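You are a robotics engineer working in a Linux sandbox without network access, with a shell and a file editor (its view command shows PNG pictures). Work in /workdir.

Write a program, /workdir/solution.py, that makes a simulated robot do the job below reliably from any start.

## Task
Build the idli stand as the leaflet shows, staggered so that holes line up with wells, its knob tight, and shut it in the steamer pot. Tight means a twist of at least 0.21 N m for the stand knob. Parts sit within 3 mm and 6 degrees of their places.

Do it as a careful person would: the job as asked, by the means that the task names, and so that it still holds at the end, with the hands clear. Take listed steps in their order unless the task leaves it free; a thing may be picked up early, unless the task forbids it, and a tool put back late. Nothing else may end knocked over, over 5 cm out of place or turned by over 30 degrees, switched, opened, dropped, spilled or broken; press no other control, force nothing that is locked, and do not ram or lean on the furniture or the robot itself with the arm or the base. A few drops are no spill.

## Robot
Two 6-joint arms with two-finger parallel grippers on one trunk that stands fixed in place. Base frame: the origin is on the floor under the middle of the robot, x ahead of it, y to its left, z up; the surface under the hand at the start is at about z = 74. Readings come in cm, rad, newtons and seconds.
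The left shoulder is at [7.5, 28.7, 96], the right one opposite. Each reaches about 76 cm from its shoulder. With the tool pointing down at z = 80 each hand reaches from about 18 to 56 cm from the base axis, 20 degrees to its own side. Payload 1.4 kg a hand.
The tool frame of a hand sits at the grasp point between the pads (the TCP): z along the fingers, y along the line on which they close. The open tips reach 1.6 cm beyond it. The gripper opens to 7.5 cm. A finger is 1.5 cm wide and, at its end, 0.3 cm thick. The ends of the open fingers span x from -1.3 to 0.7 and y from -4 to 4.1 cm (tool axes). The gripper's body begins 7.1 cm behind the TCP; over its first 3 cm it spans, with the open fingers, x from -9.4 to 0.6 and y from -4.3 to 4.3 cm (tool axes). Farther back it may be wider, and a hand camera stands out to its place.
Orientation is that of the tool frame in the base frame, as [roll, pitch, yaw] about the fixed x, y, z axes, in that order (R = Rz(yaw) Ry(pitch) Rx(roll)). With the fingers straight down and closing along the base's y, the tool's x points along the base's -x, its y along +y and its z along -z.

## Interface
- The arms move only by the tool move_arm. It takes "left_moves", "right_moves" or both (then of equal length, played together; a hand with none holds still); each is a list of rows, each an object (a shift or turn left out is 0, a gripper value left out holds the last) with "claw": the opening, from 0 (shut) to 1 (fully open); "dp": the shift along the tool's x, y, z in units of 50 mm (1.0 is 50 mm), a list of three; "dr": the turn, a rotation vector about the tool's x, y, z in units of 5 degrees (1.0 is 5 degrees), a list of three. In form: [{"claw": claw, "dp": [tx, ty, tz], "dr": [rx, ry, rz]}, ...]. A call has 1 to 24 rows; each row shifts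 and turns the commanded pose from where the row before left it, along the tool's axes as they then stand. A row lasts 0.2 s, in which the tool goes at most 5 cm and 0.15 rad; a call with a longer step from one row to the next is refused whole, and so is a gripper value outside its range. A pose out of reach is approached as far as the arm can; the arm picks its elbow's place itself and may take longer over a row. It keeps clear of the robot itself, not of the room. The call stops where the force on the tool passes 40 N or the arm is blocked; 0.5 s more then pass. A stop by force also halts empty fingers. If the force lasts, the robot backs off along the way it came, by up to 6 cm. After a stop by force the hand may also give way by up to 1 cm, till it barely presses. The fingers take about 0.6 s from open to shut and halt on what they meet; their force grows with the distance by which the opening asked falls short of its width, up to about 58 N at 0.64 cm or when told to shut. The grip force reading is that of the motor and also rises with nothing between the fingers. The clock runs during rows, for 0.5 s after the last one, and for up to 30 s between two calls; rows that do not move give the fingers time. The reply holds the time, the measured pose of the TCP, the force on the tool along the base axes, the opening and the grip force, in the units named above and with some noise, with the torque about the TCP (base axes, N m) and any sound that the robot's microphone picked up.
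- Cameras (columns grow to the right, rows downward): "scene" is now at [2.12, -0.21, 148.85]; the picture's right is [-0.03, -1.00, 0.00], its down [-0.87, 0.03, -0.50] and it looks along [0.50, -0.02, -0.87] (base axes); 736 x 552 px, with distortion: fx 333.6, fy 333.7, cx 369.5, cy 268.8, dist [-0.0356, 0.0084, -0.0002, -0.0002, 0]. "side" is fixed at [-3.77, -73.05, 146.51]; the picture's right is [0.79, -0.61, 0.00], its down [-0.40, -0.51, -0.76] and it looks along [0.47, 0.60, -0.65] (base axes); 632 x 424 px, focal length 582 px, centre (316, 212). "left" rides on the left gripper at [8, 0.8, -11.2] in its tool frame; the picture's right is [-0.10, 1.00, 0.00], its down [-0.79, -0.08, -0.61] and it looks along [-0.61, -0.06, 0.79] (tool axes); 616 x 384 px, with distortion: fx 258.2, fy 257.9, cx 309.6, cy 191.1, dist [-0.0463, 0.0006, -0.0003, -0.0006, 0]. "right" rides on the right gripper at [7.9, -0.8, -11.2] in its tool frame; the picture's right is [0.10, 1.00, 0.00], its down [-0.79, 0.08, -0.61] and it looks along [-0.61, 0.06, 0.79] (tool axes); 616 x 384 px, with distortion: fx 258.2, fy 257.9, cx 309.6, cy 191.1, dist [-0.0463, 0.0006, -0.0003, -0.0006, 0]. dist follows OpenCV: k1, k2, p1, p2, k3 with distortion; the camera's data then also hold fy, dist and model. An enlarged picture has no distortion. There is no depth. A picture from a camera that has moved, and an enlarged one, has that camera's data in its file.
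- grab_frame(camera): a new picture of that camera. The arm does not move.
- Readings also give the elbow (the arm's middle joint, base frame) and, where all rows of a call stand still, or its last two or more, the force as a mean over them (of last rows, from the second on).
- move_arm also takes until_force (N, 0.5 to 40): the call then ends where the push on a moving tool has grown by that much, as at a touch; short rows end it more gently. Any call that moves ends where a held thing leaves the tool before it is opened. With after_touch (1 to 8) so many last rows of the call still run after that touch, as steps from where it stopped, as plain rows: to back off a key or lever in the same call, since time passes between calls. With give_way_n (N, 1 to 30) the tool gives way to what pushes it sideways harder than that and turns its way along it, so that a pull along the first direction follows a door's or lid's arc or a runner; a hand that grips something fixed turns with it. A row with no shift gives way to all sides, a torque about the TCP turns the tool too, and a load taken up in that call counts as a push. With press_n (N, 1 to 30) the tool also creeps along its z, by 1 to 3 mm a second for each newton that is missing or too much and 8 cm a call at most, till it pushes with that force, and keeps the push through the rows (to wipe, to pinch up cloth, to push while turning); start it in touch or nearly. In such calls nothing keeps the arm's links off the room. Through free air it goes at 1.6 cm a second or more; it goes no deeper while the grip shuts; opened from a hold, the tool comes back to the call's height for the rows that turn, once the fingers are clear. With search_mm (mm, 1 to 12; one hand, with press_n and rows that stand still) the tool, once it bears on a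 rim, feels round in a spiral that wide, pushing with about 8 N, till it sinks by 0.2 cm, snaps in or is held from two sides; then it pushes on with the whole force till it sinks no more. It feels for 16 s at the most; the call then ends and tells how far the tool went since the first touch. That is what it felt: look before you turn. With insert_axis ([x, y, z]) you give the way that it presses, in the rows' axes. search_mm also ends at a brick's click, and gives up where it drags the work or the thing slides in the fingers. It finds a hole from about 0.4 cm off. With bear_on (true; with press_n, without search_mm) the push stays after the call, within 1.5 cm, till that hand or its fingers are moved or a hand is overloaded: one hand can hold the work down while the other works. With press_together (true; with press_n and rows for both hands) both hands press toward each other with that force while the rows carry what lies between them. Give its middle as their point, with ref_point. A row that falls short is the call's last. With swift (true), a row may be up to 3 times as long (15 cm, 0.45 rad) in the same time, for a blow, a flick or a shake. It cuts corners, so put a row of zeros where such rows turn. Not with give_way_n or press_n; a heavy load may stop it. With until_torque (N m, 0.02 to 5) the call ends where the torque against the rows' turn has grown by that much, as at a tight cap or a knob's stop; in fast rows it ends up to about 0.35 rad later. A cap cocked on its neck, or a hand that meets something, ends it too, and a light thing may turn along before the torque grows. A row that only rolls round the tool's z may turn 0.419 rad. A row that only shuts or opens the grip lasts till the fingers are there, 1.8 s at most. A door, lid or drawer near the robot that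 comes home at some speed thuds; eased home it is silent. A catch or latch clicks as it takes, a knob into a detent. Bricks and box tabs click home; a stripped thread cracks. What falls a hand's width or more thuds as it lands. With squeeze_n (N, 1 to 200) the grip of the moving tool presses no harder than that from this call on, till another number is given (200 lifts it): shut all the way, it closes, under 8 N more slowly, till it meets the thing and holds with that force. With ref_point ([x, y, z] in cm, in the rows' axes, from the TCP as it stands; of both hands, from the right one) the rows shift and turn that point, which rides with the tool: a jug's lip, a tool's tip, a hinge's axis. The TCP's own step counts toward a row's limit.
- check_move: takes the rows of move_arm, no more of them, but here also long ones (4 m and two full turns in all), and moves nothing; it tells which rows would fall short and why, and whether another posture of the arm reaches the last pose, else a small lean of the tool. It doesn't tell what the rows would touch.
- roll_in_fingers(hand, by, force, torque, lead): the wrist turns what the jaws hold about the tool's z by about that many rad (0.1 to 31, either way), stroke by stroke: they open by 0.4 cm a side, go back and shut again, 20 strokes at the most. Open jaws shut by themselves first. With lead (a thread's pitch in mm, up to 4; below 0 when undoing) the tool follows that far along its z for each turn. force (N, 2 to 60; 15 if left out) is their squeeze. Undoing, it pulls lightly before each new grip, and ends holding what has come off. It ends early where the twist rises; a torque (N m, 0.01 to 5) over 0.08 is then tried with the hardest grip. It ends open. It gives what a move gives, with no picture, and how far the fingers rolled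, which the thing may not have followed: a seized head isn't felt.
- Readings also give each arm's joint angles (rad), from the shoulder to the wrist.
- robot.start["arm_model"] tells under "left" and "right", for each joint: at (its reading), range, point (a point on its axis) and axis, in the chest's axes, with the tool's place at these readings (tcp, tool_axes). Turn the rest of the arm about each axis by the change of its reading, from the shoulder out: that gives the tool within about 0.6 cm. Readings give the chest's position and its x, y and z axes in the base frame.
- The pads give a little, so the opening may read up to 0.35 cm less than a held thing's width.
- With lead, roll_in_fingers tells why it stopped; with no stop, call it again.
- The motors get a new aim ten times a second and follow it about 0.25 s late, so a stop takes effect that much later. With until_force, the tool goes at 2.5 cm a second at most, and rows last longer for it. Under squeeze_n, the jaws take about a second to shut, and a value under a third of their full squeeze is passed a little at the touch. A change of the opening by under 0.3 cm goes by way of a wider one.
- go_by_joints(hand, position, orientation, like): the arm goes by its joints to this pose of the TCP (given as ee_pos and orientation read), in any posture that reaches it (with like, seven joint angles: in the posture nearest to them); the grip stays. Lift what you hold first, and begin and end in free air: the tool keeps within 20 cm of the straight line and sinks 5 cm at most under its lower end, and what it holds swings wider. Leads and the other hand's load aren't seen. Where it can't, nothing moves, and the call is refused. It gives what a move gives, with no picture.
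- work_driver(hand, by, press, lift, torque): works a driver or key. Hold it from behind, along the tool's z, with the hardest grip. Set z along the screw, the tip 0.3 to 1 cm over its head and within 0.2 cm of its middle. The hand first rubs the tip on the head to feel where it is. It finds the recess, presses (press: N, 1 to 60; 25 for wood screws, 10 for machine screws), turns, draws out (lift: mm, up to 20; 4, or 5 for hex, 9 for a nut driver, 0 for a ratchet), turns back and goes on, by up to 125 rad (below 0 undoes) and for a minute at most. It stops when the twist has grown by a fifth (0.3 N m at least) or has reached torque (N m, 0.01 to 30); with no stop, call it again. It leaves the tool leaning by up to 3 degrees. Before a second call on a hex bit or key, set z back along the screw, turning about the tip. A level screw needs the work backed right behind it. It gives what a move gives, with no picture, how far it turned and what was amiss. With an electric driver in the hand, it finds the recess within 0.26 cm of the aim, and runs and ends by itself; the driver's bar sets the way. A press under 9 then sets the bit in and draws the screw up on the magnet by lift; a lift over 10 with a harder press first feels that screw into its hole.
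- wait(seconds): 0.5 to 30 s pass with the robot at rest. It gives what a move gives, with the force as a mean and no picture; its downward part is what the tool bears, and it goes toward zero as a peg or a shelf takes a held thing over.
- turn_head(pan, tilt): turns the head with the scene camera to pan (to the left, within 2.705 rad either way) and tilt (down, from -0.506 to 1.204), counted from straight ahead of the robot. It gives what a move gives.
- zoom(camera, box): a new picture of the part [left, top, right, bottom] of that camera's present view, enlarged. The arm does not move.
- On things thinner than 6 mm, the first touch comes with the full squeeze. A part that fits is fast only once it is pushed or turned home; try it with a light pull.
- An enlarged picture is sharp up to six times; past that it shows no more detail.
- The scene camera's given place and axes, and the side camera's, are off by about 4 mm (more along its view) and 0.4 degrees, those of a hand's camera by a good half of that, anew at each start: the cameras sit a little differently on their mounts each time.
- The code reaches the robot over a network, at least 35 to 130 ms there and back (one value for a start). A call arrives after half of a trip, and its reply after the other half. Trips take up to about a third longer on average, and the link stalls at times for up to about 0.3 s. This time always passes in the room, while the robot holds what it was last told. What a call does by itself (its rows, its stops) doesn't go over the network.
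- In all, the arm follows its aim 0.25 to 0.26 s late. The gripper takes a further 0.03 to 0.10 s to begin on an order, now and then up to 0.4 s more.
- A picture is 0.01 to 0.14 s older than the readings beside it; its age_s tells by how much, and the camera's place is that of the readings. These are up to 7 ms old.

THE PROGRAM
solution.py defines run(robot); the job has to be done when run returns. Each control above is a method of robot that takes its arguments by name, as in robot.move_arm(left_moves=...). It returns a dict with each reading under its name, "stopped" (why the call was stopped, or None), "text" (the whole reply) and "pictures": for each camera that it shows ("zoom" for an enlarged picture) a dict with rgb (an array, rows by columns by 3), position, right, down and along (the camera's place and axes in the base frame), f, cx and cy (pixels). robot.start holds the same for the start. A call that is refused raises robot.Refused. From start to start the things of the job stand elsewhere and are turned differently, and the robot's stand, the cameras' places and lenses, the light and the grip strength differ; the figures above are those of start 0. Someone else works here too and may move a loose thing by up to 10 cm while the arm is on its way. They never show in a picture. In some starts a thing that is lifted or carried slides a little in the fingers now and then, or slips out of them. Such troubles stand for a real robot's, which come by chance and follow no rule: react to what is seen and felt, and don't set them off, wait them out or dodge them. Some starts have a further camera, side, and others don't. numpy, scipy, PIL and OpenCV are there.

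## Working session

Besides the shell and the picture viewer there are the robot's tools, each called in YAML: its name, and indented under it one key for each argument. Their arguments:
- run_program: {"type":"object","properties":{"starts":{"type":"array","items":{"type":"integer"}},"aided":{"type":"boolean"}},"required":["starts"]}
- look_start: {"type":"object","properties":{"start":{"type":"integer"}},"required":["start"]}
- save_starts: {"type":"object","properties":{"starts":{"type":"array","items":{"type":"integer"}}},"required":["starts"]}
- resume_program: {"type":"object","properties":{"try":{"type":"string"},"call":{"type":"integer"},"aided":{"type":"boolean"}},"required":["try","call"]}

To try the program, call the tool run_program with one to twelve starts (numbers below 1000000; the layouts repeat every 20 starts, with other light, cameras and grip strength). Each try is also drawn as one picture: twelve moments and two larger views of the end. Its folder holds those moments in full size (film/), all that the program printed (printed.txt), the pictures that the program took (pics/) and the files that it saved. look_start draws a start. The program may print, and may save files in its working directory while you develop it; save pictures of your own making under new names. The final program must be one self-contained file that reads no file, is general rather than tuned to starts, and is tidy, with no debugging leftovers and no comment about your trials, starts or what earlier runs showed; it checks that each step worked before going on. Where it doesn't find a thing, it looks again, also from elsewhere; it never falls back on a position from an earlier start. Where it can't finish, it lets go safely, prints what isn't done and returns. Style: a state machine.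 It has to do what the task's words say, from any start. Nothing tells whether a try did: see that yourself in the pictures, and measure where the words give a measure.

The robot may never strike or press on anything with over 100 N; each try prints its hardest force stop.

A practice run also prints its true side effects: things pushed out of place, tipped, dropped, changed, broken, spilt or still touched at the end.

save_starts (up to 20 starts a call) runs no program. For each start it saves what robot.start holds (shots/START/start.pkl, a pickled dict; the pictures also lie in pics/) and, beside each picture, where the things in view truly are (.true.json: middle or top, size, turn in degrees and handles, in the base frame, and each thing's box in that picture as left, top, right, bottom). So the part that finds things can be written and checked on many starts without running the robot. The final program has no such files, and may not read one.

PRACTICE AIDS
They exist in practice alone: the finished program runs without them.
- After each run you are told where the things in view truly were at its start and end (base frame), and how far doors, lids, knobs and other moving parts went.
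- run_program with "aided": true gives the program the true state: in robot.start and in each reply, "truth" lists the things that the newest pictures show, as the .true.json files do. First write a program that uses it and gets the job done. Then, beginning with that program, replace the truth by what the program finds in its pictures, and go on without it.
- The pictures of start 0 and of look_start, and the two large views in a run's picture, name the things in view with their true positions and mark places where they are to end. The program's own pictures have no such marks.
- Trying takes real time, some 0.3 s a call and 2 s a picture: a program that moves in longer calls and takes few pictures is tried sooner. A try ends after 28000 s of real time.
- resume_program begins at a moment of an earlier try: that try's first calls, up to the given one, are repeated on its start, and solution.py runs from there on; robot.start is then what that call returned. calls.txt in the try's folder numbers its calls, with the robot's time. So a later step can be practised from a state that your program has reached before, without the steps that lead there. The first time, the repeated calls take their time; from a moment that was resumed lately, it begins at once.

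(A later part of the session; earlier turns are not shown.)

```bash
cd /workdir; cat src/d_arm.py
```

```text
# ---------------------------------------------------------------- the arms

FULL_OPENING = 7.5
STIFFNESS = np.array([8000, 8000, 8000, 4000, 1000, 1000])  # N cm to the rad
TIP = np.array([0.7, 0.0, 1.6])  # between the fingers' foremost corners, in the TCP's frame

# Joint offsets, base shift, camera shift, camera turn and the give of four joints under gravity.
ERROR_MEAN = np.r_[np.zeros(15), np.array([0.2, 0.3, 0.5, 0.1]) * DEG]
ERROR_SIGMA = np.r_[np.array([0.7, 1, 1, 4, 3, 4]) * DEG, 1.5, 1, 1, [0.3] * 3,
                    [0.3 * DEG] * 3, np.array([0.2, 0.5, 0.4, 0.3]) * DEG]


class Arm:
    """One arm with its gripper and camera. Poses given to it are those of the fingers' tip.

    load is the thing that it holds, with its pose in the tip's frame; way_out is the pose to which
    it has to withdraw before it may go anywhere else.
    """

    def __init__(self, robot, side):
        self.robot, self.side = robot, side
        start = robot.start
        axis = start["arm_model"][side]["point"][0]
        self.base = np.array([axis[0], axis[1], 0.0]) + start["chest position"]
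        self.error = ERROR_MEAN.copy()
        self.take_readings(start)
        self.aim, self.goal = self.reading, self.pose
        self.trim = np.zeros(6)
        self.weight = 0.0
        self.load = self.way_out = None
        self.parked = self.adrift = self.shaking = False
        self.mount = self.reading.inverse() @ picture_pose(start["pictures"][side])
        self.lens = View(start["pictures"][side], Pose(np.zeros(3)))

    def take_readings(self, reply):
        turn = Rotation.from_euler("xyz", reply[self.side + "_orientation"])
        self.reading = Pose(reply[self.side + "_ee_pos"], turn.as_matrix())
        self.opening = reply[self.side + "_gripper_width"]
        self.force = np.array(reply[self.side + "_force"])
        self.angles = list(reply[self.side + "_joint angles"])
        self.torque = np.array(reply[self.side + "_wrist_torque"])
        self.stopped = reply["stopped"] or ("out of reach" if "out of reach" in reply["text"] else None)

    # From the motors' readings to true poses and back.

    @staticmethod
    def joint_errors(q, error):
        fore = q[1] + q[2]
        hand = np.sin(fore + q[3]) * np.cos(q[4])
        elbow = 0.98 * np.sin(fore) - 0.24 * np.cos(fore) + 0.3 * hand
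        loads = np.array([1.3 * np.sin(q[1]) + elbow, elbow, hand, np.sin(q[4])])
        return error[:6] + np.r_[0, loads * error[15:], 0]

    def true_tcp(self, reading, error):
        q = arm_joints(self.base, reading)
        return arm_frames(self.base + error[6:9], q + self.joint_errors(q, error))[-1]

    def true_mount(self, error):
        return self.mount.nudged(error[9:15])

    def camera_pose(self, reading, error):
        return self.true_tcp(reading, error) @ self.true_mount(error)

    def joints_for(self, pose):
        """The motors' angles that bring the tip to a pose."""
        q = arm_joints(self.base + self.error[6:9], pose @ Pose(-TIP))
        return q - self.joint_errors(q - self.error[:6], self.error)

    def margin(self, pose):
        """How far the nearest joint stays from its end at a pose; below 0 out of reach."""
        q = self.joints_for(pose)
        return min((q - JOINT_LOW).min(), (JOINT_HIGH - q).min())

    @property
    def pose(self):
        return self.true_tcp(self.reading, self.error) @ Pose(TIP)

    @property
    def eye(self):
        """The camera's pose in the tip's frame."""
        return Pose(-TIP) @ self.true_mount(self.error)

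    # Moving.

    def aim_for(self, pose):
        """The command for a pose, led by as much as the soft joints give under the load."""
        q = self.joints_for(pose.nudged(self.trim))
        shoulder, elbow, pitch, wrist, tcp = arm_frames(self.base, q)
        hinges = [(shoulder, 1), (elbow, 1), (pitch, 1), (pitch, 0), (wrist, 2)]
        lift = [np.cross(frame.R[:, axis], tcp.apply(TIP) - frame.p)[2] for frame, axis in hinges]
        return arm_frames(self.base, q + self.weight * np.r_[0, lift] / STIFFNESS)[-1]

    def rows_through(self, aims):
        steps = [last.inverse() @ aim for last, aim in zip([self.aim] + aims, aims)]
        return [{"dp": (step.p / 5).tolist(), "dr": (to_rotvec(step.R) / (5 * DEG)).tolist()} for step in steps]

    def allows(self, poses):
        """Asks the robot whether the arm can pass through the poses."""
        rows = self.rows_through([self.aim_for(pose) for pose in poses[::-len(poses) // 20][::-1]])
        return "fall short" not in self.robot.check_move(**{self.side + "_moves": rows})["text"]

    def send(self, rows, **options):
        self.take_readings(self.robot.move_arm(**{self.side + "_moves": rows}, **options))
        self.parked, self.shaking = False, True
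        if self.stopped:
            self.aim, self.goal, self.trim, self.adrift = self.reading, self.pose, np.zeros(6), True
        if self.load and self.opening < max(self.load.kind.width - 0.9, 0.15):
            name, self.load, self.weight = self.load.kind.name, None, 0.0
            raise Trouble(f"the {name} has slipped out of the fingers")
        if self.stopped and "until_torque" not in options:
            raise Trouble(f"the {self.side} arm was stopped: {self.stopped}")

    def realign(self):
        """After a stop the robot's own aim is not known; in free air this sets it anew."""
        angles = Rotation.from_matrix(self.aim.R).as_euler("xyz")
        self.take_readings(self.robot.go_by_joints(hand=self.side, position=self.aim.p.tolist(),
                                                   orientation=angles.tolist(), like=self.angles))
        self.adrift = False

    def follow(self, poses, opening=None, **options):
        """Passes through the poses, one to a row."""
        aims = []
        for pose in poses:
            last = aims[-1] if aims else self.aim
            twist = self.aim_for(pose).twist_from(last)
            count = int(max(np.linalg.norm(twist[:3]) / 4.8, np.linalg.norm(twist[3:]) / 0.145)) + 1
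            aims += [last.nudged(twist * (k + 1) / count) for k in range(count)]
        self.goal = poses[-1]
        for first in range(0, len(aims), 24):
            rows = self.rows_through(aims[first:first + 24])
            self.aim = aims[first:first + 24][-1]
            if opening is not None:
                rows[0]["claw"] = opening / FULL_OPENING
            self.send(rows, **options)
            if self.stopped:
                return

    def slide(self, to, speed=8.0, **options):
        """Goes straight to a pose, at a speed in cm a second."""
        twist = to.twist_from(self.goal)
        length = max(np.linalg.norm(twist[:3]), 25 * np.linalg.norm(twist[3:]))
        count = int(length / (0.2 * speed)) + 1
        self.follow([self.goal.nudged(twist * (k + 1) / count) for k in range(count)], **options)

    @property
    def lag(self):
        """The twist from where the tip is to where it should be."""
        return self.goal.twist_from(self.pose)

    def turn_about(self, point, angle, step=8 * DEG, **options):
        """Swings the hand about the upright through a point."""
        angles = np.linspace(0, angle, int(abs(angle) / step) + 2)[1:]
        self.follow([Pose(point, rot_z(a)) @ self.goal.shifted(-point) for a in angles], **options)

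    def settle(self, within=0.07, tries=4):
        """In free air, leads the command by what the joints fall short, till the tip is at its goal."""
        for _ in range(tries):
            if np.linalg.norm(self.lag[:3]) < within:
                break
            if np.linalg.norm(self.lag[:3]) > 3.0:
                raise Trouble(f"something holds the {self.side} arm back")
            self.trim = self.trim + np.clip(0.8 * self.lag, -1.5, 1.5)
            self.follow([self.goal] * 2)

    def sink(self, pose, heights):
        """Comes down through some heights over a pose, in free air up to the last.

        As the joints keep their way, so does their friction: what they fall short in one step is
        made up for in the next.
        """
        for height in heights:
            self.trim = self.trim + np.clip(0.9 * self.lag, -0.8, 0.8)
            self.slide(pose.shifted(height * UP), 5)

    def bear(self, weight):
        """Takes up a weight in newtons where the hand is; below 0 it presses down."""
        for step in np.linspace(self.weight, weight, int(np.ceil(abs(weight - self.weight) / 7.5)) + 1)[1:]:
            slight, self.weight = abs(step - self.weight) < 0.5, step
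            if not slight:
                self.follow([self.goal] * 2)

    def grip(self, opening, **options):
        self.send([{"claw": opening / FULL_OPENING}, {}], **options)

    @property
    def load_pose(self):
        return self.pose @ self.load.pose

    def tip_for(self, pose):
        """The tip's pose that brings the load to a pose."""
        return pose @ self.load.pose.inverse()

    # Looking.

    def look(self, point, radius):
        """An enlarged view of a ball about a point, taken once the hand has come to rest."""
        if self.shaking:
            time.sleep(0.3)
            self.shaking = False
        self.lens.pose = self.camera_pose(self.reading, self.error)
        picture = take_picture(self.robot, self.side, self.lens, point, radius)
        self.reading = picture_pose(picture) @ self.mount.inverse()
        return View(picture, self.camera_pose(self.reading, self.error))

    def calibrate(self, sightings):
        """Fits the arm's errors to pairs of a reading and the camera's true pose."""
        noise = np.r_[[0.1] * 3, [0.15 * DEG] * 3]

        def misfit(error):
            misses = [self.camera_pose(reading, error).twist_from(seen) / noise for reading, seen in sightings]
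            return np.r_[np.concatenate(misses), (error - ERROR_MEAN) / ERROR_SIGMA]

        fit = least_squares(misfit, self.error, x_scale=ERROR_SIGMA, loss="soft_l1", f_scale=2.0)
        self.error = fit.x
        self.goal = self.true_tcp(self.aim, self.error) @ Pose(TIP)
        return np.abs(fit.fun[:6 * len(sightings)]).reshape(-1, 6).max(1)


def take_picture(robot, camera, lens, point=None, radius=None):
    if point is None:
        return robot.grab_frame(camera=camera)["pictures"][camera]
    half = np.clip(radius * lens.scale(point), lens.size[1] / 12, lens.size[1] / 2) * lens.size / lens.size[1]
    middle = np.clip(lens.project(point), half, lens.size - half)
    box = np.r_[middle - half, middle + half]
    return robot.zoom(camera=camera, box=[int(round(v)) for v in box])["pictures"]["zoom"]


class Head:
    """The scene camera; level is the correction that its given pose needs."""

    def __init__(self, robot):
        self.robot = robot
        self.level = Pose(np.zeros(3))
        self.lens = View(robot.start["pictures"]["scene"], picture_pose(robot.start["pictures"]["scene"]))

    def look(self, point=None, radius=None):
        picture = take_picture(self.robot, "scene", self.lens, point, radius)
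        view = View(picture, self.level @ picture_pose(picture))
        if point is None:
            self.lens = view
        return view

    def correct(self, by):
        self.level = by @ self.level
        self.lens.pose = by @ self.lens.pose
```

```bash
cd /workdir; cat src/e_plan.py src/f_scene.py
```

```text
# ---------------------------------------------------------------- planning

PLATFORM_FRONT, PLATFORM_TOP = 16.5, 90.0
TILTS = np.array([-14, -4, 6, 16, 25, 33, 40, 47, 55, 63, 71]) * DEG
SWINGS = np.arange(-120, 121, 15) * DEG
HOVER = 3.0


def hand_balls(opening):
    """The hand as balls (x, y, z, radius) in the frame of the fingers' tip."""
    balls = []
    for depth in (0.2, 1.0, 2.0, 3.3, 5.0, 6.8, 8.7):
        radius = 0.15 + 0.11 * depth
        for x in np.linspace(-radius, radius - 1.0 - depth, 2 + int(depth / 2)):
            balls += [(x, side * (opening / 2 + radius), -depth, radius) for side in (-1, 1)]
    balls += [(x, y, -10.2, 1.7) for x in (-1.4, -3.8, -6.2, -8.6) for y in (-2.9, 0, 2.9)]
    balls += [(x, 0, -13.6, 1.3) for x in (-0.5, 1.5, 3.5, 5.5)]
    return np.array(balls + [(7.9, 0, -13.6, 2.2), (-5.1, 0, -14.5, 3.6), (-5.1, 0, -18.2, 4.5)])


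def arm_balls(arm, pose, balls):
    """Middles and radii of the balls of a hand at a pose, with those of its wrist and forearm."""
    _, elbow, pitch, _, _ = arm_frames(arm.base + arm.error[6:9], arm_joints(arm.base, pose @ Pose(-TIP)))
    middles = np.vstack([pose.apply(balls[:, :3]), np.linspace(pitch.p, elbow.p, 5)[:3]])
    return middles, np.r_[balls[:, 3], 5.5, 4.5, 4.5]


def share_in_sight(arm, pose, balls, marks, eye):
    """What share of some points an eye sees past the arm at a pose."""
    middles, radii = arm_balls(arm, pose, balls)
    rays = (eye - marks) / np.linalg.norm(eye - marks, axis=1, keepdims=True)
    misses = np.linalg.norm(np.cross(middles - marks[:, None], rays[:, None]), axis=2)
    return (misses > radii).all(1).mean()


def grasp_pose(point, azimuth, tilt):
    """The tip's pose that brings the pads round an upright axis, reaching down to a point on it."""
    back = 0.55 * (np.cos(tilt) - np.sin(tilt))
    return Pose(point - back * heading(azimuth) + max(-np.sin(tilt) - 0.1, 0) * UP, hand_axes(azimuth, tilt))


def rod_room(tilt):
    """How far an upright rod may stand up between the fingers before it meets the gripper's body."""
    return 7.8 / max(np.cos(tilt), 0.3) - 0.5


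def stance(arm, pose):
    """A pose as reach, bearing and height from the arm's base, swing against that bearing and tilt."""
    offset = pose.p - arm.base
    azimuth = bearing(pose.R[:, 1]) - np.pi / 2
    return np.array([flat(offset), bearing(offset), pose.p[2], wrap(azimuth - bearing(offset)),
                     np.arctan2(pose.R[:, 2] @ heading(azimuth), -pose.R[2, 2])])


def pose_at(arm, reach, direction, height, swing, tilt):
    return Pose(np.r_[(arm.base + reach * heading(direction))[:2], height], hand_axes(direction + swing, tilt))


class Room:
    """What stands in the way: upright cylinders (x, y, radius, top) and, behind them, a leaning wall."""

    def __init__(self, things, back):
        shoulders = [(6, y, 8.0, 101) for y in (-30, 30)]
        self.cylinders = np.array([part for thing in things for part in thing.cylinders()] + shoulders, float)
        self.back = back

    def gap(self, points, radii=0.0):
        """The least distance from the balls to anything."""
        out = flat(points[:, None, :2] - self.cylinders[:, :2]) - self.cylinders[:, 2]
        over = points[:, None, 2] - self.cylinders[:, 3]
        platform = np.column_stack([points[:, 0] - PLATFORM_FRONT, points[:, 2] - PLATFORM_TOP])
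        out, over = np.c_[out, platform[:, 0]], np.c_[over, platform[:, 1]]
        gaps = np.where((out > 0) & (over > 0), np.hypot(out, over), np.maximum(out, over)).min(1)
        wall = self.back + 0.3 * (points[:, 2] - TABLE) - points[:, 0]
        return (np.minimum(gaps, wall) - radii).min()

    def hides(self, point, eye):
        """Whether something broad stands between a point and an eye."""
        sight = np.linspace(point, point + (eye - point) * min(20 / (eye[2] - point[2]), 1), 50)[:, None]
        broad = self.cylinders[self.cylinders[:, 2] > 1.2]
        return ((flat(sight[..., :2] - broad[:, :2]) < broad[:, 2]) & (sight[..., 2] < broad[:, 3])).any()

    def clearance(self, arm, pose, balls, load=None):
        """The least gap of the arm at a pose and of its load, points in the tip's frame."""
        points, radii = arm_balls(arm, pose, balls)
        bulky = radii > 1.2
        floor = (points[bulky, 2] - radii[bulky]).min() - TABLE - 1.0
        gap = min(floor, self.gap(points, radii))
        return gap if load is None else min(gap, self.gap(pose.apply(load)))

    def cost(self, arm, poses, balls):
        """How awkward the worst of the poses is; infinite where one can't be taken."""
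        margin = min(arm.margin(pose) for pose in poses)
        if margin < 0.06:
            return np.inf
        gap = min(self.clearance(arm, pose, balls) for pose in poses)
        if gap < 0.15:
            return np.inf
        reach, _, _, swing, _ = stance(arm, poses[0])
        return (6 * max(0.35 - margin, 0) + 1.5 * max(1.6 - gap, 0) ** 2 + 0.25 * swing ** 2
                + 0.1 * max(reach - 54, 0))

    def route(self, arm, start, end, balls, load=None, speed=20.0):
        """Poses, one to a row, that lead clear of everything from one pose to another, or None."""
        first, last = stance(arm, start), stance(arm, end)
        needed = [min(self.clearance(arm, pose, balls, load) - 0.1, 2.0) for pose in (start, end)]
        usual = max(first[2], last[2], 93)
        heights = [usual] + sorted((94, 98, 103, 108, 112), key=lambda z: abs(z - usual - 2))
        for height, easing in itertools.product(heights, (0, 1, 2)):
            corners = [first, first.copy(), last.copy(), last]
            for corner in corners[1:3]:
                corner[2] = height
                if load is None:
                    corner[4] += np.clip(40 * DEG - corner[4], -12 * DEG * easing, 12 * DEG * easing)
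                corner[0] += np.clip(32 + 14 * corner[4] - corner[0], -4 * easing, 4 * easing)
            path = []
            for a, b in zip(corners, corners[1:]):
                count = int(np.ceil(np.linalg.norm((b - a) * [1, 40, 1, 15, 25]) / 1.5))
                path += [pose_at(arm, *(a + (b - a) * (k + 1) / count)) for k in range(count)]
            if all(arm.margin(pose) > 0.02 and self.clearance(arm, pose, balls, load) > min(
                    2.0, *(gap + 0.15 * flat(pose.p - tip.p) for gap, tip in zip(needed, (start, end))))
                   for pose in path[:-1]):
                return paced(path[:-1] + [end], start, speed)
        return None


def paced(path, start, speed):
    """Thins a path of small steps out to rows, starting and ending gently."""
    path = [start] + path
    steps = np.array([b.twist_from(a) for a, b in zip(path, path[1:])])
    lengths = np.maximum(np.linalg.norm(steps[:, :3], axis=1), 25 * np.linalg.norm(steps[:, 3:], axis=1))
    marks = np.r_[0, np.cumsum(lengths + 1e-6)]
    rows, done = [], 0.0
    while done < marks[-1]:
        done = min(done + min(0.2 * speed, 0.8 + 0.7 * done, 0.8 + 0.4 * (marks[-1] - done)), marks[-1])
        k = min(np.searchsorted(marks, done) - 1, len(steps) - 1)
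        rows.append(path[k].nudged(steps[k] * (done - marks[k]) / (marks[k + 1] - marks[k])))
    return rows


class Goal:
    """Where a carried thing may end: at the first of the points that the arm can serve.

    It comes straight down by rise, turned to one of the yaws. On a rod it is let go where the rod
    nears the gripper's body; then it may have to be given a twist. The head should see the marks.
    """

    def __init__(self, room, points, rise, yaws=None, rod_top=0.0, twist=0.0, marks=None, eye=None):
        self.room, self.points, self.rise, self.rod_top, self.twist = room, points, rise, rod_top, twist
        self.yaws, self.marks, self.eye = yaws, marks, eye

    def best(self, arm, load):
        """How awkward the best way is, and the poses in which the thing comes over its place and is let go."""
        tip, balls = load.pose.inverse(), hand_balls(load.kind.opening)
        for point in self.points:
            drop = max(self.rod_top - rod_room(np.arccos(-tip.R[2, 2])) - point[2] - tip.p[2], 0)
            radial = bearing(point - arm.base) + np.pi / 2 - bearing(tip.R[:, 1])
            ways = []
            for yaw in radial + SWINGS if self.yaws is None else self.yaws:
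                over, end = Pose(point + self.rise * UP, rot_z(yaw)), Pose(point + drop * UP, rot_z(yaw))
                poses = [end, over] + [Pose(point, rot_z(yaw + self.twist))] * bool(self.twist)
                cost = self.room.cost(arm, [pose @ tip for pose in poses], balls)
                if cost < np.inf and self.marks is not None:
                    cost += 8 * (1 - share_in_sight(arm, over @ tip, balls, self.marks, self.eye)) ** 2
                ways.append((cost + 0.4 * drop + 2 * max(drop - 3, 0), over, end))
            way = min(ways, key=lambda way: way[0])
            if way[0] < np.inf:
                return way
        return np.inf, None, None


def grasps(thing, arms, room, rod_top=0.0):
    """All ways to take a thing, as awkwardness, arm and pose; a rod through it may stand up to a height."""
    upright = thing.pose @ Pose(np.zeros(3), rot_z(-thing.pose.yaw))
    balls = hand_balls(thing.kind.opening)
    for arm, tilt, swing in itertools.product(arms, TILTS, SWINGS):
        if flat(thing.p - arm.base) < 75 and thing.p[2] + thing.kind.grip + rod_room(tilt) > rod_top:
            grasp = upright @ grasp_pose(thing.kind.grip * UP, bearing(thing.p - arm.base) + swing, tilt)
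            cost = room.cost(arm, [grasp, grasp.shifted(HOVER * UP)], balls)
            if cost < np.inf:
                yield cost, arm, grasp


class Stroke:
    """A clockwise turn of the knob: the hand grips at the azimuth first and swings by angle."""

    def __init__(self, arm, plate, tilt, first, angle):
        self.arm, self.plate, self.tilt, self.first, self.angle = arm, plate, tilt, first, angle
        self.frictions = []

    def grasp(self, share=0.0):
        """The tip's pose when a share of the stroke is done."""
        point = self.plate.p + (HUB_HEIGHT + THREAD_LENGTH / 2 + KNOB.grip) * UP
        return grasp_pose(point, self.first - share * self.angle, self.tilt)

    @classmethod
    def best(cls, arms, scene):
        """The longest stroke that shows in the plate's holes when the stand turns along, or None."""
        plate, room, balls = scene.top_plate, scene.room(scene.stack), hand_balls(KNOB.opening)
        for angle, tilt, arm in itertools.product(np.array([180, 160, 140, 100, 80, 60, 40]) * DEG, TILTS[2:7],
                                                  sorted(arms, key=lambda arm: flat(plate.p - arm.base))):
            stroke = cls(arm, plate, tilt, bearing(plate.p - arm.base) + angle / 2, angle)
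            poses = [stroke.grasp(share) for share in np.linspace(0, 1, 13)] + [stroke.grasp(0.5).shifted(HOVER * UP)]
            if all(arm.margin(pose) > 0.14 and room.clearance(arm, pose, balls) > 1 for pose in poses):
                return stroke
        return None


def calibration_views(arm, scene):
    """Seven postures, as unlike as can be, from which a hand's camera sees the plates; with the point to look at."""
    middles, room, balls = np.array([plate.p for plate in scene.plates]), scene.room(), hand_balls(FULL_OPENING)
    views, postures = [], []
    for x, y, swing, tilt in itertools.product(range(24, 57, 8), range(-12, 45, 8), (-30, 0, 30), (0, 20, 40)):
        point = np.array([x, y, 95.0])
        pose = Pose(point, hand_axes(bearing(middles.mean(0) - point) + swing * DEG, tilt * DEG))
        local = (pose @ arm.eye).local(middles)
        across, down = local[:, :2].T / np.maximum(local[:, 2], 0.1)
        in_view = (np.abs(across) < 1) & (down > -0.65) & (down < -0.2)
        if (in_view.sum() >= 2 and flat(point - arm.base) > 26 and abs(stance(arm, pose)[3]) < 1.6
                and arm.margin(pose) > 0.3 and room.clearance(arm, pose, balls) > 4):
            views.append((pose, middles[in_view].mean(0)))
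            postures.append(arm.joints_for(pose) * [2, 2, 1, 1, 2, 1])
    if len(views) < 7:
        raise Trouble(f"the {arm.side} hand's camera can't be brought to see the plates")
    postures = np.array(postures)
    chosen = [np.argmin(np.linalg.norm(postures - postures.mean(0), axis=1))]
    while len(chosen) < 7:
        chosen.append(np.argmax(np.linalg.norm(postures[:, None] - postures[chosen], axis=2).min(1)))
    return [views[k] for k in sorted(chosen, key=lambda k: postures[k, 5])]


def lookouts(arm, room):
    """Poses from which a hand's camera looks down on its half of the table, as steeply as the arm can."""
    inward, balls = -np.sign(arm.base[1]), hand_balls(FULL_OPENING)
    for reach, direction in [(50, 45), (48, 20), (46, -25), (30, -20), (30, 10), (34, 45)]:
        poses = (pose_at(arm, reach, inward * direction * DEG, 98, 0, tilt) for tilt in TILTS)
        yield from itertools.islice((pose for pose in poses if room.cost(arm, [pose], balls) < 1), 1)


# ---------------------------------------------------------------- the scene

class Scene:
    """What the head's camera finds on the table while the arms are out of its way.

    Before the camera has been levelled, heights are left loose.
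    """

    def __init__(self, head, back=None):
        self.back, self.eye = back or 75.0, head.lens.pose.p
        self.sigma = deviations(0.4, 0.015, 0.002) if back else deviations(1.0, 1.0, 0.02)
        self.pot = self.lid = self.stand = self.top_plate = self.top_knob = self.knob = None
        self.plates, self.spacers, self.handles = [], [], []
        self.tiers, self.top_spacer, self.covered = 0, False, False
        self.gather(head, [(np.array([41, y, TABLE + 1]), radius)
                           for y, radius in [(0, 100), (-38, 25), (-4, 25), (30, 25)]])
        self.overview = self.chart.views[0]

    def gather(self, camera, balls):
        """Adds what is still missing from a camera's pictures of some balls, each a middle and a radius."""
        self.camera, self.views = camera, []
        self.chart = Chart([camera.look(*ball) for ball in balls])
        if not self.pot:
            self.find_pot()
        self.find_plates()
        if not self.stand:
            self.find_stand()
        if not self.lid:
            self.find_lid()
        self.find_small_parts()

    def close(self, point, radius):
        """An enlarged picture of a ball about a point; one that is at hand will do."""
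        for view in self.views:
            if view.inside(view.project(point), radius * view.scale(point)):
                return view
        self.views.append(self.camera.look(point, radius))
        return self.views[-1]

    def candidates(self, radii, heights, least, most):
        """The middles of level rings that show at any of the heights, the clearest first.

        Those that are hidden by a thing that has been found, or stand where it does, are passed
        over; only a plate may be in the pot.
        """
        shrink, apart = (1, 2) if max(radii) < 1 else (2, 2 + max(radii) / 3)
        peaks = [(score, foot + height * UP) for height in heights
                 for score, foot in self.chart.peaks(self.chart.rings(radii, height, shrink), height, least, apart)
                 if PLATFORM_FRONT < foot[0] < self.back and abs(foot[1]) < 70]

        def in_the_open(middle):
            others = [thing for thing in self.things if middle[2] < TABLE + 12 or thing.kind not in (POT, POT_HANDLE)]
            return not Room(others, self.back).hides(middle + 0.1 * UP, self.chart.eye) and all(
                flat(middle - thing.p) > max(thing.kind.radius - 2, 1.5) for thing in others)

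        middles = [middle for _, middle in sorted(peaks, key=lambda peak: -peak[0])[:80]]
        return itertools.islice(filter(in_the_open, middles), most)

    def find_pot(self):
        for middle in self.candidates([8.72, 9.07], [15.44], 0.3, 3):
            view = self.close(middle, 12.5)
            pose, share = POT.outline.fit(view, Pose(middle - 15.44 * UP), self.sigma, 0.6)
            cover = self.lid_at(middle + (LID_SEAT + 0.9 - 15.44) * UP)
            if cover:
                self.lid, self.covered = cover, True
            if cover or share > 0.45:
                self.pot = Thing(POT, pose)
                self.find_handles(view)
                return

    def find_handles(self, view):
        """Looks for the dark bar of the nearer handle; where none shows, one is assumed all round."""
        angles = bearing(view.pose.p - self.pot.p) + np.arange(-90, 90, 3) * DEG
        bar = np.array([[0, y, 0] for y in np.linspace(-1.5, 1.5, 7)])

        def contrast(angle):
            on, inside, outside = (view.grey(Pose(self.pot.p + 12.9 * UP, rot_z(angle)).apply(bar + [radius, 0, 0]))
                                   for radius in (11.5, 10.3, 12.7))
            return np.mean(1 - (on + 5) / (np.minimum(inside, outside) + 5))

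        best = max(angles, key=contrast)
        turns = [0, np.pi] if contrast(best) > 0.25 else np.arange(12) * np.pi / 6
        self.handles = [Thing(POT_HANDLE, Pose(self.pot.p + 9.8 * heading(best + turn + side)))
                        for turn in turns for side in (-0.2, 0.2)]

    def lid_at(self, middle):
        view = self.close(middle + 2 * UP, 11)
        pose, share = LID.outline.fit(view, Pose(middle - 0.9 * UP), np.maximum(self.sigma, deviations(0, 0.3, 0.04)), 0.8)
        return Thing(LID, pose) if share > 0.5 and view.darkness(pose.apply(7.0 * UP), 1.0, 3.0) > 0.4 else None

    def find_lid(self):
        for middle in self.candidates([9.05], [0.9], 0.35, 4):
            self.lid = self.lid_at(middle)
            if self.lid:
                return

    def find_plates(self):
        heights = np.r_[TRAY_FLOOR + WELL_DEPTH, plate_height(np.arange(TIERS) + 1)] + 0.1
        for middle in self.candidates([7.55], heights, 0.5, 8):
            view = self.close(middle, 8.5)
            pose, share = PLATE.outline.fit(view, Pose(middle - 0.1 * UP), deviations(1, 1, 0.03, 0.1), 0.6)
            if share > 0.55:
                self.plates.append(Thing(PLATE, pose))

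    def find_stand(self):
        """Finds the stand by its foot or by its top plate, and what else is on its rod."""
        for middle in self.candidates([5.41], [0.33], 0.6, 2):
            pose, share = STAND.outline.fit(self.close(middle + 7 * UP, 10), Pose(middle - 0.33 * UP), self.sigma, 0.6)
            if share > 0.6:
                self.stand = Thing(STAND, pose)
                break
        highest = max(self.plates, key=lambda plate: plate.p[2], default=None)
        if not self.stand and highest and highest.p[2] > TABLE + plate_height(1) - 1:
            self.plates.remove(highest)
            floor = TABLE + POT_FLOOR * bool(self.pot and flat(highest.p - self.pot.p) < 3)
            self.tiers = int(np.clip(round((highest.p[2] - floor - plate_height(0)) / TIER), 1, TIERS))
            sight = highest.p - self.chart.eye
            middle = highest.p + sight * (floor + plate_height(self.tiers) - highest.p[2]) / sight[2]
            self.top_plate, self.stand = highest, Thing(STAND, Pose([middle[0], middle[1], floor]))
        if not self.stand:
            return
        seat = self.stand.p + (COLLAR_TOP + self.tiers * TIER) * UP
        view = self.close(seat + 2 * UP, 4)
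        if self.tiers < TIERS:
            sleeve, bare = (outline.fit(view, Pose(seat), deviations(0.05, 0.03, 0.002), 0.1)[1]
                            for outline in (THREADED_SPACER, BARE_SEAT))
            self.top_spacer = sleeve > bare
        elif view.darkness(seat + 3.0 * UP, 1.0, 2.5) > 0.4:
            self.top_knob = Thing(KNOB, KNOB.outline.fit(view, Pose(seat), deviations(0.05, 0.4, 0.002), 0.5)[0])

    def find_small_parts(self):
        def fits(kind, radii, height, least):
            for middle in self.candidates(radii, [height], least, 8):
                view, guess = self.close(middle, 3.5), Pose(middle + (TRAY_FLOOR / 2 - height) * UP)
                yield view, *kind.outline.fit(view, guess, deviations(0.4, 0.02, 0.002), 0.5)

        wanted = TIERS - self.tiers - self.top_spacer - len(self.spacers)
        spacers = (Thing(SPACER, pose) for view, pose, share in fits(SPACER, [0.77, 0.39], 1.9, 0.5)
                   if share > 0.65 and view.darkness(pose.p + 1.97 * UP, 1.1, 0.58) > 0.05)
        for spacer in itertools.islice(spacers, max(wanted, 0)):
            self.spacers.append(spacer)
        if not (self.knob or self.top_knob):
            self.knob = next((Thing(KNOB, pose) for view, pose, share in fits(KNOB, [1.45], 2.9, 0.4)
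                              if share > 0.3 and view.darkness(pose.p + 2.9 * UP, 1.15, 2.8) > 0.35), None)

    @property
    def things(self):
        single = [self.pot, self.lid, self.stand, self.top_plate, self.top_knob, self.knob]
        return [thing for thing in single if thing] + self.plates + self.spacers + self.handles

    @property
    def potted(self):
        return bool(self.stand and self.pot and flat(self.stand.p - self.pot.p) < 3)

    @property
    def small_parts(self):
        return self.spacers + ([self.knob] if self.knob else [])

    @property
    def lacks_small_parts(self):
        return len(self.spacers) + self.tiers + self.top_spacer < TIERS or not (self.knob or self.top_knob)

    @property
    def stack(self):
        """The stand and what is on it."""
        return [thing for thing in (self.stand, self.top_plate, self.top_knob) if thing]

    def room(self, without=(), added=()):
        return Room([thing for thing in self.things if thing not in without] + list(added), self.back)

    def levelling(self):
        """The correction of the head's pose that lays the plates, the stand and the pot level at their heights."""
        marks = [(plate, TABLE + TRAY_FLOOR + WELL_DEPTH, 0.06, 0.3 * DEG) for plate in self.plates]
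        marks += [(self.stand, TABLE, 0.12, 1.0), (self.pot, TABLE, 0.08, 1.0)]

        def correction(x):
            return Pose(self.eye + x[2] * UP, from_rotvec([x[0], x[1], 0])) @ Pose(-self.eye)

        def misfit(x):
            poses = [correction(x) @ thing.pose for thing, _, _, _ in marks]
            return np.concatenate([x[:2] / (0.5 * DEG)] + [
                np.r_[(pose.p[2] - height) / noise, pose.R[:2, 2] / wobble]
                for pose, (_, height, noise, wobble) in zip(poses, marks)])

        return correction(least_squares(misfit, np.zeros(3), loss="soft_l1").x)

    def handy_spots(self, thing, others, arms):
        """Where on the bare table a thing would be out of the way, in sight and in reach, the best first."""
        kind, small = thing.kind, thing.kind in (SPACER, KNOB)
        footprint = kind.hull[kind.hull[:, 2].argmin()]
        seeds = [one.p + ring(one.kind.radius + 2.5, 0, 36) for one in (self.stand, self.lid, thing) if one]
        bare = Chart([self.overview]).bare_table(seeds)
        places = Chart.CORNER + (2 * np.moveaxis(np.indices(bare.shape), 0, -1) + 0.5) * Chart.CELL
        if not small:
            bare |= flat(places - thing.p[:2]) < flat(footprint) + 2
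        bare &= (places[..., 0] < self.back) & (places[..., 0] > PLATFORM_FRONT)
        space = cv2.distanceTransform(bare.astype(np.uint8), cv2.DIST_L2, 5)[::5, ::5] * 2 * Chart.CELL
        roomy = space > flat(footprint) + (1.5 if small else 0.2)
        spots, space = np.c_[places[::5, ::5][roomy], np.full(roomy.sum(), TABLE - footprint[2])], space[roomy]

        def spread(kind):
            return PLATE_RADIUS if kind is STAND else kind.radius

        moved = flat(spots - thing.p)
        reaches = np.array([flat(spots - arm.base) for arm in arms])
        cost = (0.1 * moved + np.where(moved < (10 if kind is LID else 3), np.inf, 0) + np.maximum(28 - spots[:, 0], 0)
                + 0.5 * np.maximum((reaches.max(0) if kind is STAND else reaches.min(0)) - 52, 0)
                + np.maximum(flat(footprint) + 2.5 - space, 0))
        for other in others:
            gap = flat(spots - other.p) - spread(kind) - spread(other.kind)
            wish = 5.0 if small or other.kind in (SPACER, KNOB) else 2.5
            cost += np.where(gap < 1.0, np.inf, 2 * np.maximum(wish - gap, 0))
        if small and self.stand:
            tower = Room([Thing(PLATE, Pose(self.stand.p + ROD_TOP * UP))], self.back)
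            cost += [10 * tower.hides(spot, self.eye) for spot in spots]
        return [spots[k] for k in np.argsort(cost)[:30:4] if cost[k] < np.inf]
```

```bash
cd /workdir; sed -n 1,330p src/g_job.py
```

```text
# ---------------------------------------------------------------- the job

LOOSE_TWIST, TIGHT_TWIST, MOST_TWIST = 0.26, 0.33, 0.5  # N m on the knob, beyond the wrist's own friction
MOST_SETBACKS, MOST_PICKS = 7, 40
AIMS = np.array([[-0.06, 0, 0], [-0.35, 0, 0], [0.25, 0, 0], [-0.1, 0.25, 0], [-0.1, -0.25, 0]])  # beside the rod
NEAR_RIM = {STAND: Outline(0.08, [(5.41, 0.33, 0, 0, 70), (5.51, 0, 0, 0, 70)]),
            PLATE: Outline(0.08, [(7.554, 0.1, 0.09, 0, 60)]),
            POT: Outline(0.1, [(8.895, 15.44, 0.174, 0, 60), (8.895, 15.44, -0.174, 0, 60)])}


class Job:
    """The state machine. Each state is a method that does one step and returns the next state.

    begin -> calibrate -> look -> decide -> pick -> a delivery -> look ...
    The deliveries are thread, restagger, put_in_pot, cover and set_aside. With the knob on the rod,
    decide leads to screw -> tighten; with nothing to take, to search; with the pot shut, to finish.
    A Trouble in any state leads to recover, and from there to look or to give_up.
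    """

    def __init__(self, robot):
        self.robot, self.head = robot, Head(robot)
        self.arms = [Arm(robot, side) for side in ("left", "right")]
        self.uncalibrated = list(self.arms)
        self.scene = self.back = None
        self.plan = self.delivery = self.taken = self.stagger = self.stroke = None
        self.tight = self.potted = self.lid_moved = self.searched = False
        self.setbacks = self.picks = self.centrings = 0
        self.dice = np.random.default_rng(0)

    # Getting ready.

    def begin(self):
        """Clears the head's view, levels its camera and finds how far back the work surface is free."""
        for arm in self.arms:
            self.park(arm)
        self.robot.turn_head(pan=-0.05 + (0, 0.2, -0.2)[self.setbacks % 3], tilt=1.05)
        self.head, self.uncalibrated = Head(self.robot), list(self.arms)
        self.head.look()
        scene = Scene(self.head)
        if len(scene.plates) < 3 or not scene.stand or not scene.pot:
            raise Trouble("the plates, the stand and the pot are not all to be seen")
        self.head.correct(scene.levelling())
        self.back = max([plate.p[0] + 9 for plate in scene.plates] + [scene.pot.p[0] + 12])
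        self.scene = Scene(self.head, self.back)
        return self.calibrate

    def calibrate(self):
        """Finds an arm's errors from where its camera sees the plates' holes in several postures."""
        arm, sightings = self.uncalibrated[0], []
        marks = np.vstack([plate.pose.apply(HOLES) for plate in self.scene.plates])
        for pose, middle in calibration_views(arm, self.scene):
            self.travel(arm, pose)
            view = arm.look(middle, 12)
            pivot = Pose(view.pose.p)
            moved, used = fit_spots(view, view.dark_spots(middle), pivot, pivot.local(marks),
                                    deviations(2, 2, 0.1, 0.1), 0.22 * view.focal[0], np.arange(-4, 5) * 2.5 * DEG)
            if used.sum() >= 18:
                sightings.append((arm.reading, pivot @ moved.inverse() @ view.pose))
                arm.calibrate(sightings)
        self.park(arm)
        if len(sightings) < 4 or (arm.calibrate(sightings) < 4).sum() < 4:
            raise Trouble(f"the {arm.side} hand's camera doesn't agree with the head's")
        self.uncalibrated.remove(arm)
        return self.calibrate if self.uncalibrated else self.look

    # Finding out what is next.

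    def look(self):
        for arm in self.arms:
            self.park(arm)
        before, self.scene = self.scene, Scene(self.head, self.back)
        if self.carrier:
            self.scene.overview = before.overview
        return self.decide

    def decide(self):
        scene = self.scene
        if self.carrier:
            return self.delivery if self.setbacks < 3 else self.set_aside
        if scene.covered and self.potted and scene.lid.pose.lean < 1.2 * DEG:
            return self.finish
        if scene.top_knob and not self.tight:
            return self.screw
        if scene.lacks_small_parts and not self.tight and not self.searched:
            return self.pick if scene.lid and not self.lid_moved and self.prepare(*self.clearing(scene.lid)) else self.search
        return self.pick if any(self.prepare(*errand) for errand in self.errands()) else self.search

    def prepare(self, things, goal, delivery):
        self.plan, self.delivery = self.choose_grasp(things, goal), delivery
        return bool(self.plan)

    def errands(self):
        """What to take next, where to and how; after that, what would make way for it."""
        scene = self.scene
        if scene.covered:
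            yield ([scene.lid], self.lid_goal(), self.cover) if self.potted else self.clearing(scene.lid)
        elif not scene.stand or not scene.pot:
            return
        elif self.tight and scene.top_plate:
            off_centre = flat(scene.stand.p - scene.pot.p)
            self.potted = off_centre < (0.18 if self.centrings < 3 else 0.3 if self.centrings < 5 else 1.2)
            if not self.potted:
                pose = Pose(scene.stand.p + KNOB_SEAT * UP, rot_z(scene.top_plate.pose.yaw))
                yield [Thing(BUILT_STAND, pose)], self.pot_goal(), self.put_in_pot
            elif scene.lid:
                yield [scene.lid], self.lid_goal(), self.cover
                yield self.clearing(scene.lid)
        elif self.stagger_error() > 3 * DEG:
            yield [scene.top_plate], self.stagger_goal(), self.restagger
        elif scene.top_spacer:
            self.stagger = None
            for part in scene.small_parts:
                if self.shaded(part, scene.tiers + 1):
                    yield self.clearing(part)
            yield scene.plates, self.rod_goal(PLATE), self.thread
            if scene.plates:
                yield self.clearing(scene.stand)
        else:
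            self.stagger = None
            kind = SPACER if scene.tiers < TIERS else KNOB
            parts = [part for part in scene.small_parts if part.kind is kind and not (
                scene.lid and flat(part.p - scene.lid.p) < LID.radius + kind.radius + 0.3)]
            yield [part for part in parts if self.shaded(part, TIERS)], self.rod_goal(kind), self.thread
            yield parts, self.rod_goal(kind), self.thread
            for part in parts:
                yield self.clearing(part)
            if any(flat(part.p - scene.stand.p) < 14 for part in parts):
                yield self.clearing(scene.stand)
            if scene.lid and not self.lid_moved:
                yield self.clearing(scene.lid)

    def clearing(self, thing):
        return [thing], self.aside_goal(thing), self.set_aside

    def stagger_error(self):
        """How far the plate last put on is turned from its place; 0 where the stand has been moved since."""
        if not self.stagger:
            return 0.0
        top = self.scene.top_plate
        if not top or np.linalg.norm(top.p - self.stagger.p) > 1.5:
            return 0.0
        return abs(wrap(top.pose.yaw - self.stagger.yaw, PLATE_PERIOD))

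    def shaded(self, part, tiers):
        """Whether a small part would be out of sight or hard to take with so many plates on the stand."""
        if flat(part.p - self.scene.stand.p) > 24:
            return False
        room = self.scene.room([part], [Thing(PLATE, Pose(self.scene.stand.p + plate_height(tiers) * UP))])
        return any(room.hides(point, self.scene.eye) for point in part.p + ring(1.2, 1.0, 4)) or not any(
            cost < 3 for cost, _, _ in grasps(part, self.arms, room))

    def search(self):
        """Looks over the table with the hands' cameras for what the head doesn't see."""
        scene, known, self.searched = self.scene, len(self.scene.things), True
        for arm in self.arms[::-1]:
            for pose in lookouts(arm, scene.room()):
                self.travel(arm, pose)
                ahead = np.r_[(pose.p + 10 * (pose.R[:, 2] - pose.R[:, 0]))[:2], TABLE]
                scene.gather(arm, [(ahead, 100)] + [(ahead + side * pose.R[:, 1], 13) for side in (-13, 13)])
                if len(scene.things) > known:
                    self.park(arm)
                    return self.decide
            self.park(arm)
        raise Trouble("the next part can't be found or reached")

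    # Where things go.

    def rim_marks(self, thing):
        return thing.pose.apply(NEAR_RIM[thing.kind].seen_from(thing.pose.local(self.scene.eye))[0][::4])

    def rod_goal(self, kind):
        scene = self.scene
        if not scene.stand:
            return Goal(scene.room(), [], 0)
        room, rod_top = scene.room([scene.stand]), scene.stand.p[2] + ROD_TOP
        seat = scene.stand.p + (COLLAR_TOP + scene.tiers * TIER) * UP
        if kind is SPACER:
            return Goal(room, [seat], rod_top + 2.2 - seat[2], rod_top=rod_top)
        if kind is KNOB:
            return Goal(room, [seat + THREAD_LENGTH * UP], rod_top + 1.6 - seat[2], twist=-60 * DEG)
        crowded = any(flat(thing.p - seat) < PLATE_RADIUS + thing.kind.radius + 0.5
                      for thing in scene.things if thing not in scene.stack + scene.small_parts)
        seat = seat + SPACER_HEIGHT * UP
        over = np.r_[seat[:2], rod_top + WELL_DEPTH + 2.2]
        yaws = scene.top_plate and scene.top_plate.pose.yaw + STAGGER + PLATE_PERIOD * np.arange(3)
        marks = np.vstack([over + ring(5.5, 0, 16), self.rim_marks(scene.top_plate or scene.stand)])
        return Goal(room, [] if crowded else [seat], over[2] - seat[2], yaws, rod_top, marks=marks, eye=scene.eye)

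    def stagger_goal(self):
        top = self.scene.top_plate
        yaw = top.pose.yaw + wrap(self.stagger.yaw - top.pose.yaw, PLATE_PERIOD)
        return Goal(self.scene.room(self.scene.stack), [top.p], 0.5, [yaw])

    def pot_goal(self):
        pot = self.scene.pot
        if not pot:
            return Goal(self.scene.room(), [], 0)
        point, rise = pot.p + (POT_FLOOR + KNOB_SEAT) * UP, POT_RIM - POT_FLOOR + 2.2
        marks = np.vstack([point + ring(5.5, z - HUB_HEIGHT) for z in (0, rise)] + [self.rim_marks(pot)])
        return Goal(self.scene.room(self.scene.stack), [point], rise, marks=marks, eye=self.scene.eye)

    def lid_goal(self):
        pot = self.scene.pot
        if not pot:
            return Goal(self.scene.room(), [], 0)
        point, rise = pot.p + LID_SEAT * UP, 6.0
        marks = np.vstack([point + ring(9.0, rise, 16), self.rim_marks(pot)])
        return Goal(self.scene.room([self.scene.lid] + self.scene.stack), [point], rise, marks=marks, eye=self.scene.eye)

    def aside_goal(self, thing, or_back=False):
        """Bare places on the table, the handiest first; a plate only goes back to where it lay."""
        scene, kind = self.scene, thing.kind
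        own = scene.stack if kind in (STAND, BUILT_STAND) else [thing]
        others = [other for other in scene.things if other not in own]
        spots = [] if kind is PLATE else scene.handy_spots(thing, others, self.arms)
        vacant = all(flat(other.p - thing.p) > other.kind.radius + kind.radius - 1.5 for other in others)
        if or_back and (vacant or self.setbacks > MOST_SETBACKS):
            spots.append(thing.p)
        return Goal(scene.room(own), spots, HOVER)

    # Taking things.

    def choose_grasp(self, things, goal):
        """The thing, arm, grasp and way there that suit both the taking and the goal best, or None."""
        scene, options, placings = self.scene, [], {}
        for thing in things if goal.points else []:
            own = scene.stack if thing.kind in (STAND, BUILT_STAND) or thing is scene.top_plate else [thing]
            rod_top = scene.stand.p[2] + ROD_TOP if thing is scene.top_plate else 0.0
            options += [(cost + self.dice.uniform(0, self.setbacks), thing, arm, grasp)
                        for cost, arm, grasp in grasps(thing, self.arms, scene.room(own), rod_top)]
        ranked = []
        for cost, thing, arm, grasp in sorted(options, key=lambda option: option[0]):
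            load = Thing(thing.kind, grasp.inverse() @ thing.pose)
            key = (arm, round(load.pose.R[0, 2], 2)) if goal.yaws is None else len(ranked)
            if key not in placings:
                placings[key] = goal.best(arm, load)[0]
            ranked.append((cost + placings[key], thing, arm, grasp, load))
        for cost, thing, arm, grasp, load in sorted(ranked, key=lambda option: option[0])[:20]:
            if cost < np.inf:
                hover, over = grasp.shifted(HOVER * UP), goal.best(arm, load)[1]
                path = scene.room().route(arm, arm.goal, hover, hand_balls(thing.kind.opening))
                onward = flat(over.p - thing.p) < 1.5 or self.haul(arm, load, thing, hover, over @ load.pose.inverse())
                if path and onward and arm.allows(path + [grasp]):
                    return thing, arm, grasp, path
        return None

    def pick(self):
        thing, arm, grasp, path = self.plan
        kind = thing.kind
        self.picks += 1
        arm.trim = np.zeros(6)
        arm.follow(path, kind.opening)
        arm.settle(0.3, 1)
        seen = self.sight(arm, thing)
        grasp = grasp.shifted(seen.apply(kind.grip * UP) - thing.pose.apply(kind.grip * UP))
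        arm.way_out = grasp.p[2] + HOVER
        if thing is self.scene.top_plate:
            arm.way_out = max(arm.way_out, self.scene.stand.p[2] + ROD_TOP + 2)
        arm.sink(grasp, (1.2, 0.5, 0))
        arm.settle(0.13, 2)
        self.close_on(arm, kind, kind.squeeze)
        arm.load, self.taken = Thing(kind, arm.pose.inverse() @ seen), Thing(kind, seen)
        arm.bear(kind.weight + (kind is STAND) * self.scene.tiers * PLATE.weight)
        if kind is LID and self.delivery == self.set_aside:
            self.lid_moved = True
            return self.look
        return self.delivery

    def sight(self, arm, thing):
        """Where a hand's camera sees a thing that should be close before it."""
        kind = thing.kind
        view = arm.look(thing.pose.apply(kind.grip * UP), 9 if kind is PLATE else 3.3)
        sigma = deviations(0.5, 0.3, 0.01, 0.1) if kind is PLATE else deviations(0.3, 0.2, 0.002)
        pose, share = kind.handle.fit(view, thing.pose, sigma, 1.2)
        if share < 0.4:
            raise Trouble(f"the {kind.name} is not where it was")
        return pose

    def close_on(self, arm, kind, squeeze):
        arm.grip(0, squeeze_n=squeeze)
        if not max(kind.width - 0.5, 0.15) < arm.opening < kind.width + 0.2:
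            raise Trouble(f"the fingers have not closed on the {kind.name}")

    @property
    def carrier(self):
        return next((arm for arm in self.arms if arm.load), None)

    # Getting about.

    def withdraw(self, arm):
        """Lifts the hand clear; an empty one leans as much more as its reach needs."""
        if arm.way_out and arm.way_out > arm.goal.p[2]:
            raised = arm.goal.shifted((arm.way_out - arm.goal.p[2]) * UP)
            ends = (raised @ Pose(np.zeros(3), rot_y(-lean * DEG)) for lean in (0, 8, 16, 24))
            arm.slide(next((end for end in ends if arm.load or arm.margin(end) > 0.08), raised), 6 if arm.load else 12)
        arm.way_out = None

    def haul(self, arm, load, taken, start, end):
        """A way for an arm with a load, which is no longer where it was taken, or None."""
        gone = [thing for thing in self.scene.things if thing.kind is not POT and flat(thing.p - taken.p) < 1]
        return self.scene.room(gone).route(arm, start, end, hand_balls(load.kind.width),
                                           load.pose.apply(load.kind.hull), 13)

    def route(self, arm, end, opening):
        if arm.load:
            return self.haul(arm, arm.load, self.taken, arm.goal, end)
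        room = self.scene.room() if self.scene else Room([], 75.0)
        return room.route(arm, arm.goal, end, hand_balls(opening or arm.opening))

    def travel(self, arm, *ends, opening=None):
        """Goes to the first of some poses to which there is a way."""
        self.withdraw(arm)
        path = next(filter(None, (self.route(arm, end, opening) for end in ends if arm.margin(end) > 0.05)), None)
        if not path:
            raise Trouble(f"there is no way for the {arm.side} arm")
        arm.trim = np.zeros(6)
        arm.follow(path, opening)

    def park(self, arm):
        """Takes an arm out of the head's view; a load stays upright and over the table."""
        if arm.parked:
            return
        side = np.sign(arm.base[1])
        if arm.load:
            tilt = stance(arm, arm.goal)[4]
            height = max(97, TABLE + 12 - (arm.load.pose.apply(arm.load.kind.hull) @ arm.goal.R[2]).min())
            self.travel(arm, *[pose_at(arm, reach, side * 40 * DEG, height, 0, tilt) for reach in (29, 34, 40, 46, 52)])
        else:
            self.travel(arm, Pose([20, side * 52, 100], hand_axes(side * 50 * DEG, 20 * DEG)))
        if arm.adrift and not arm.load:
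```

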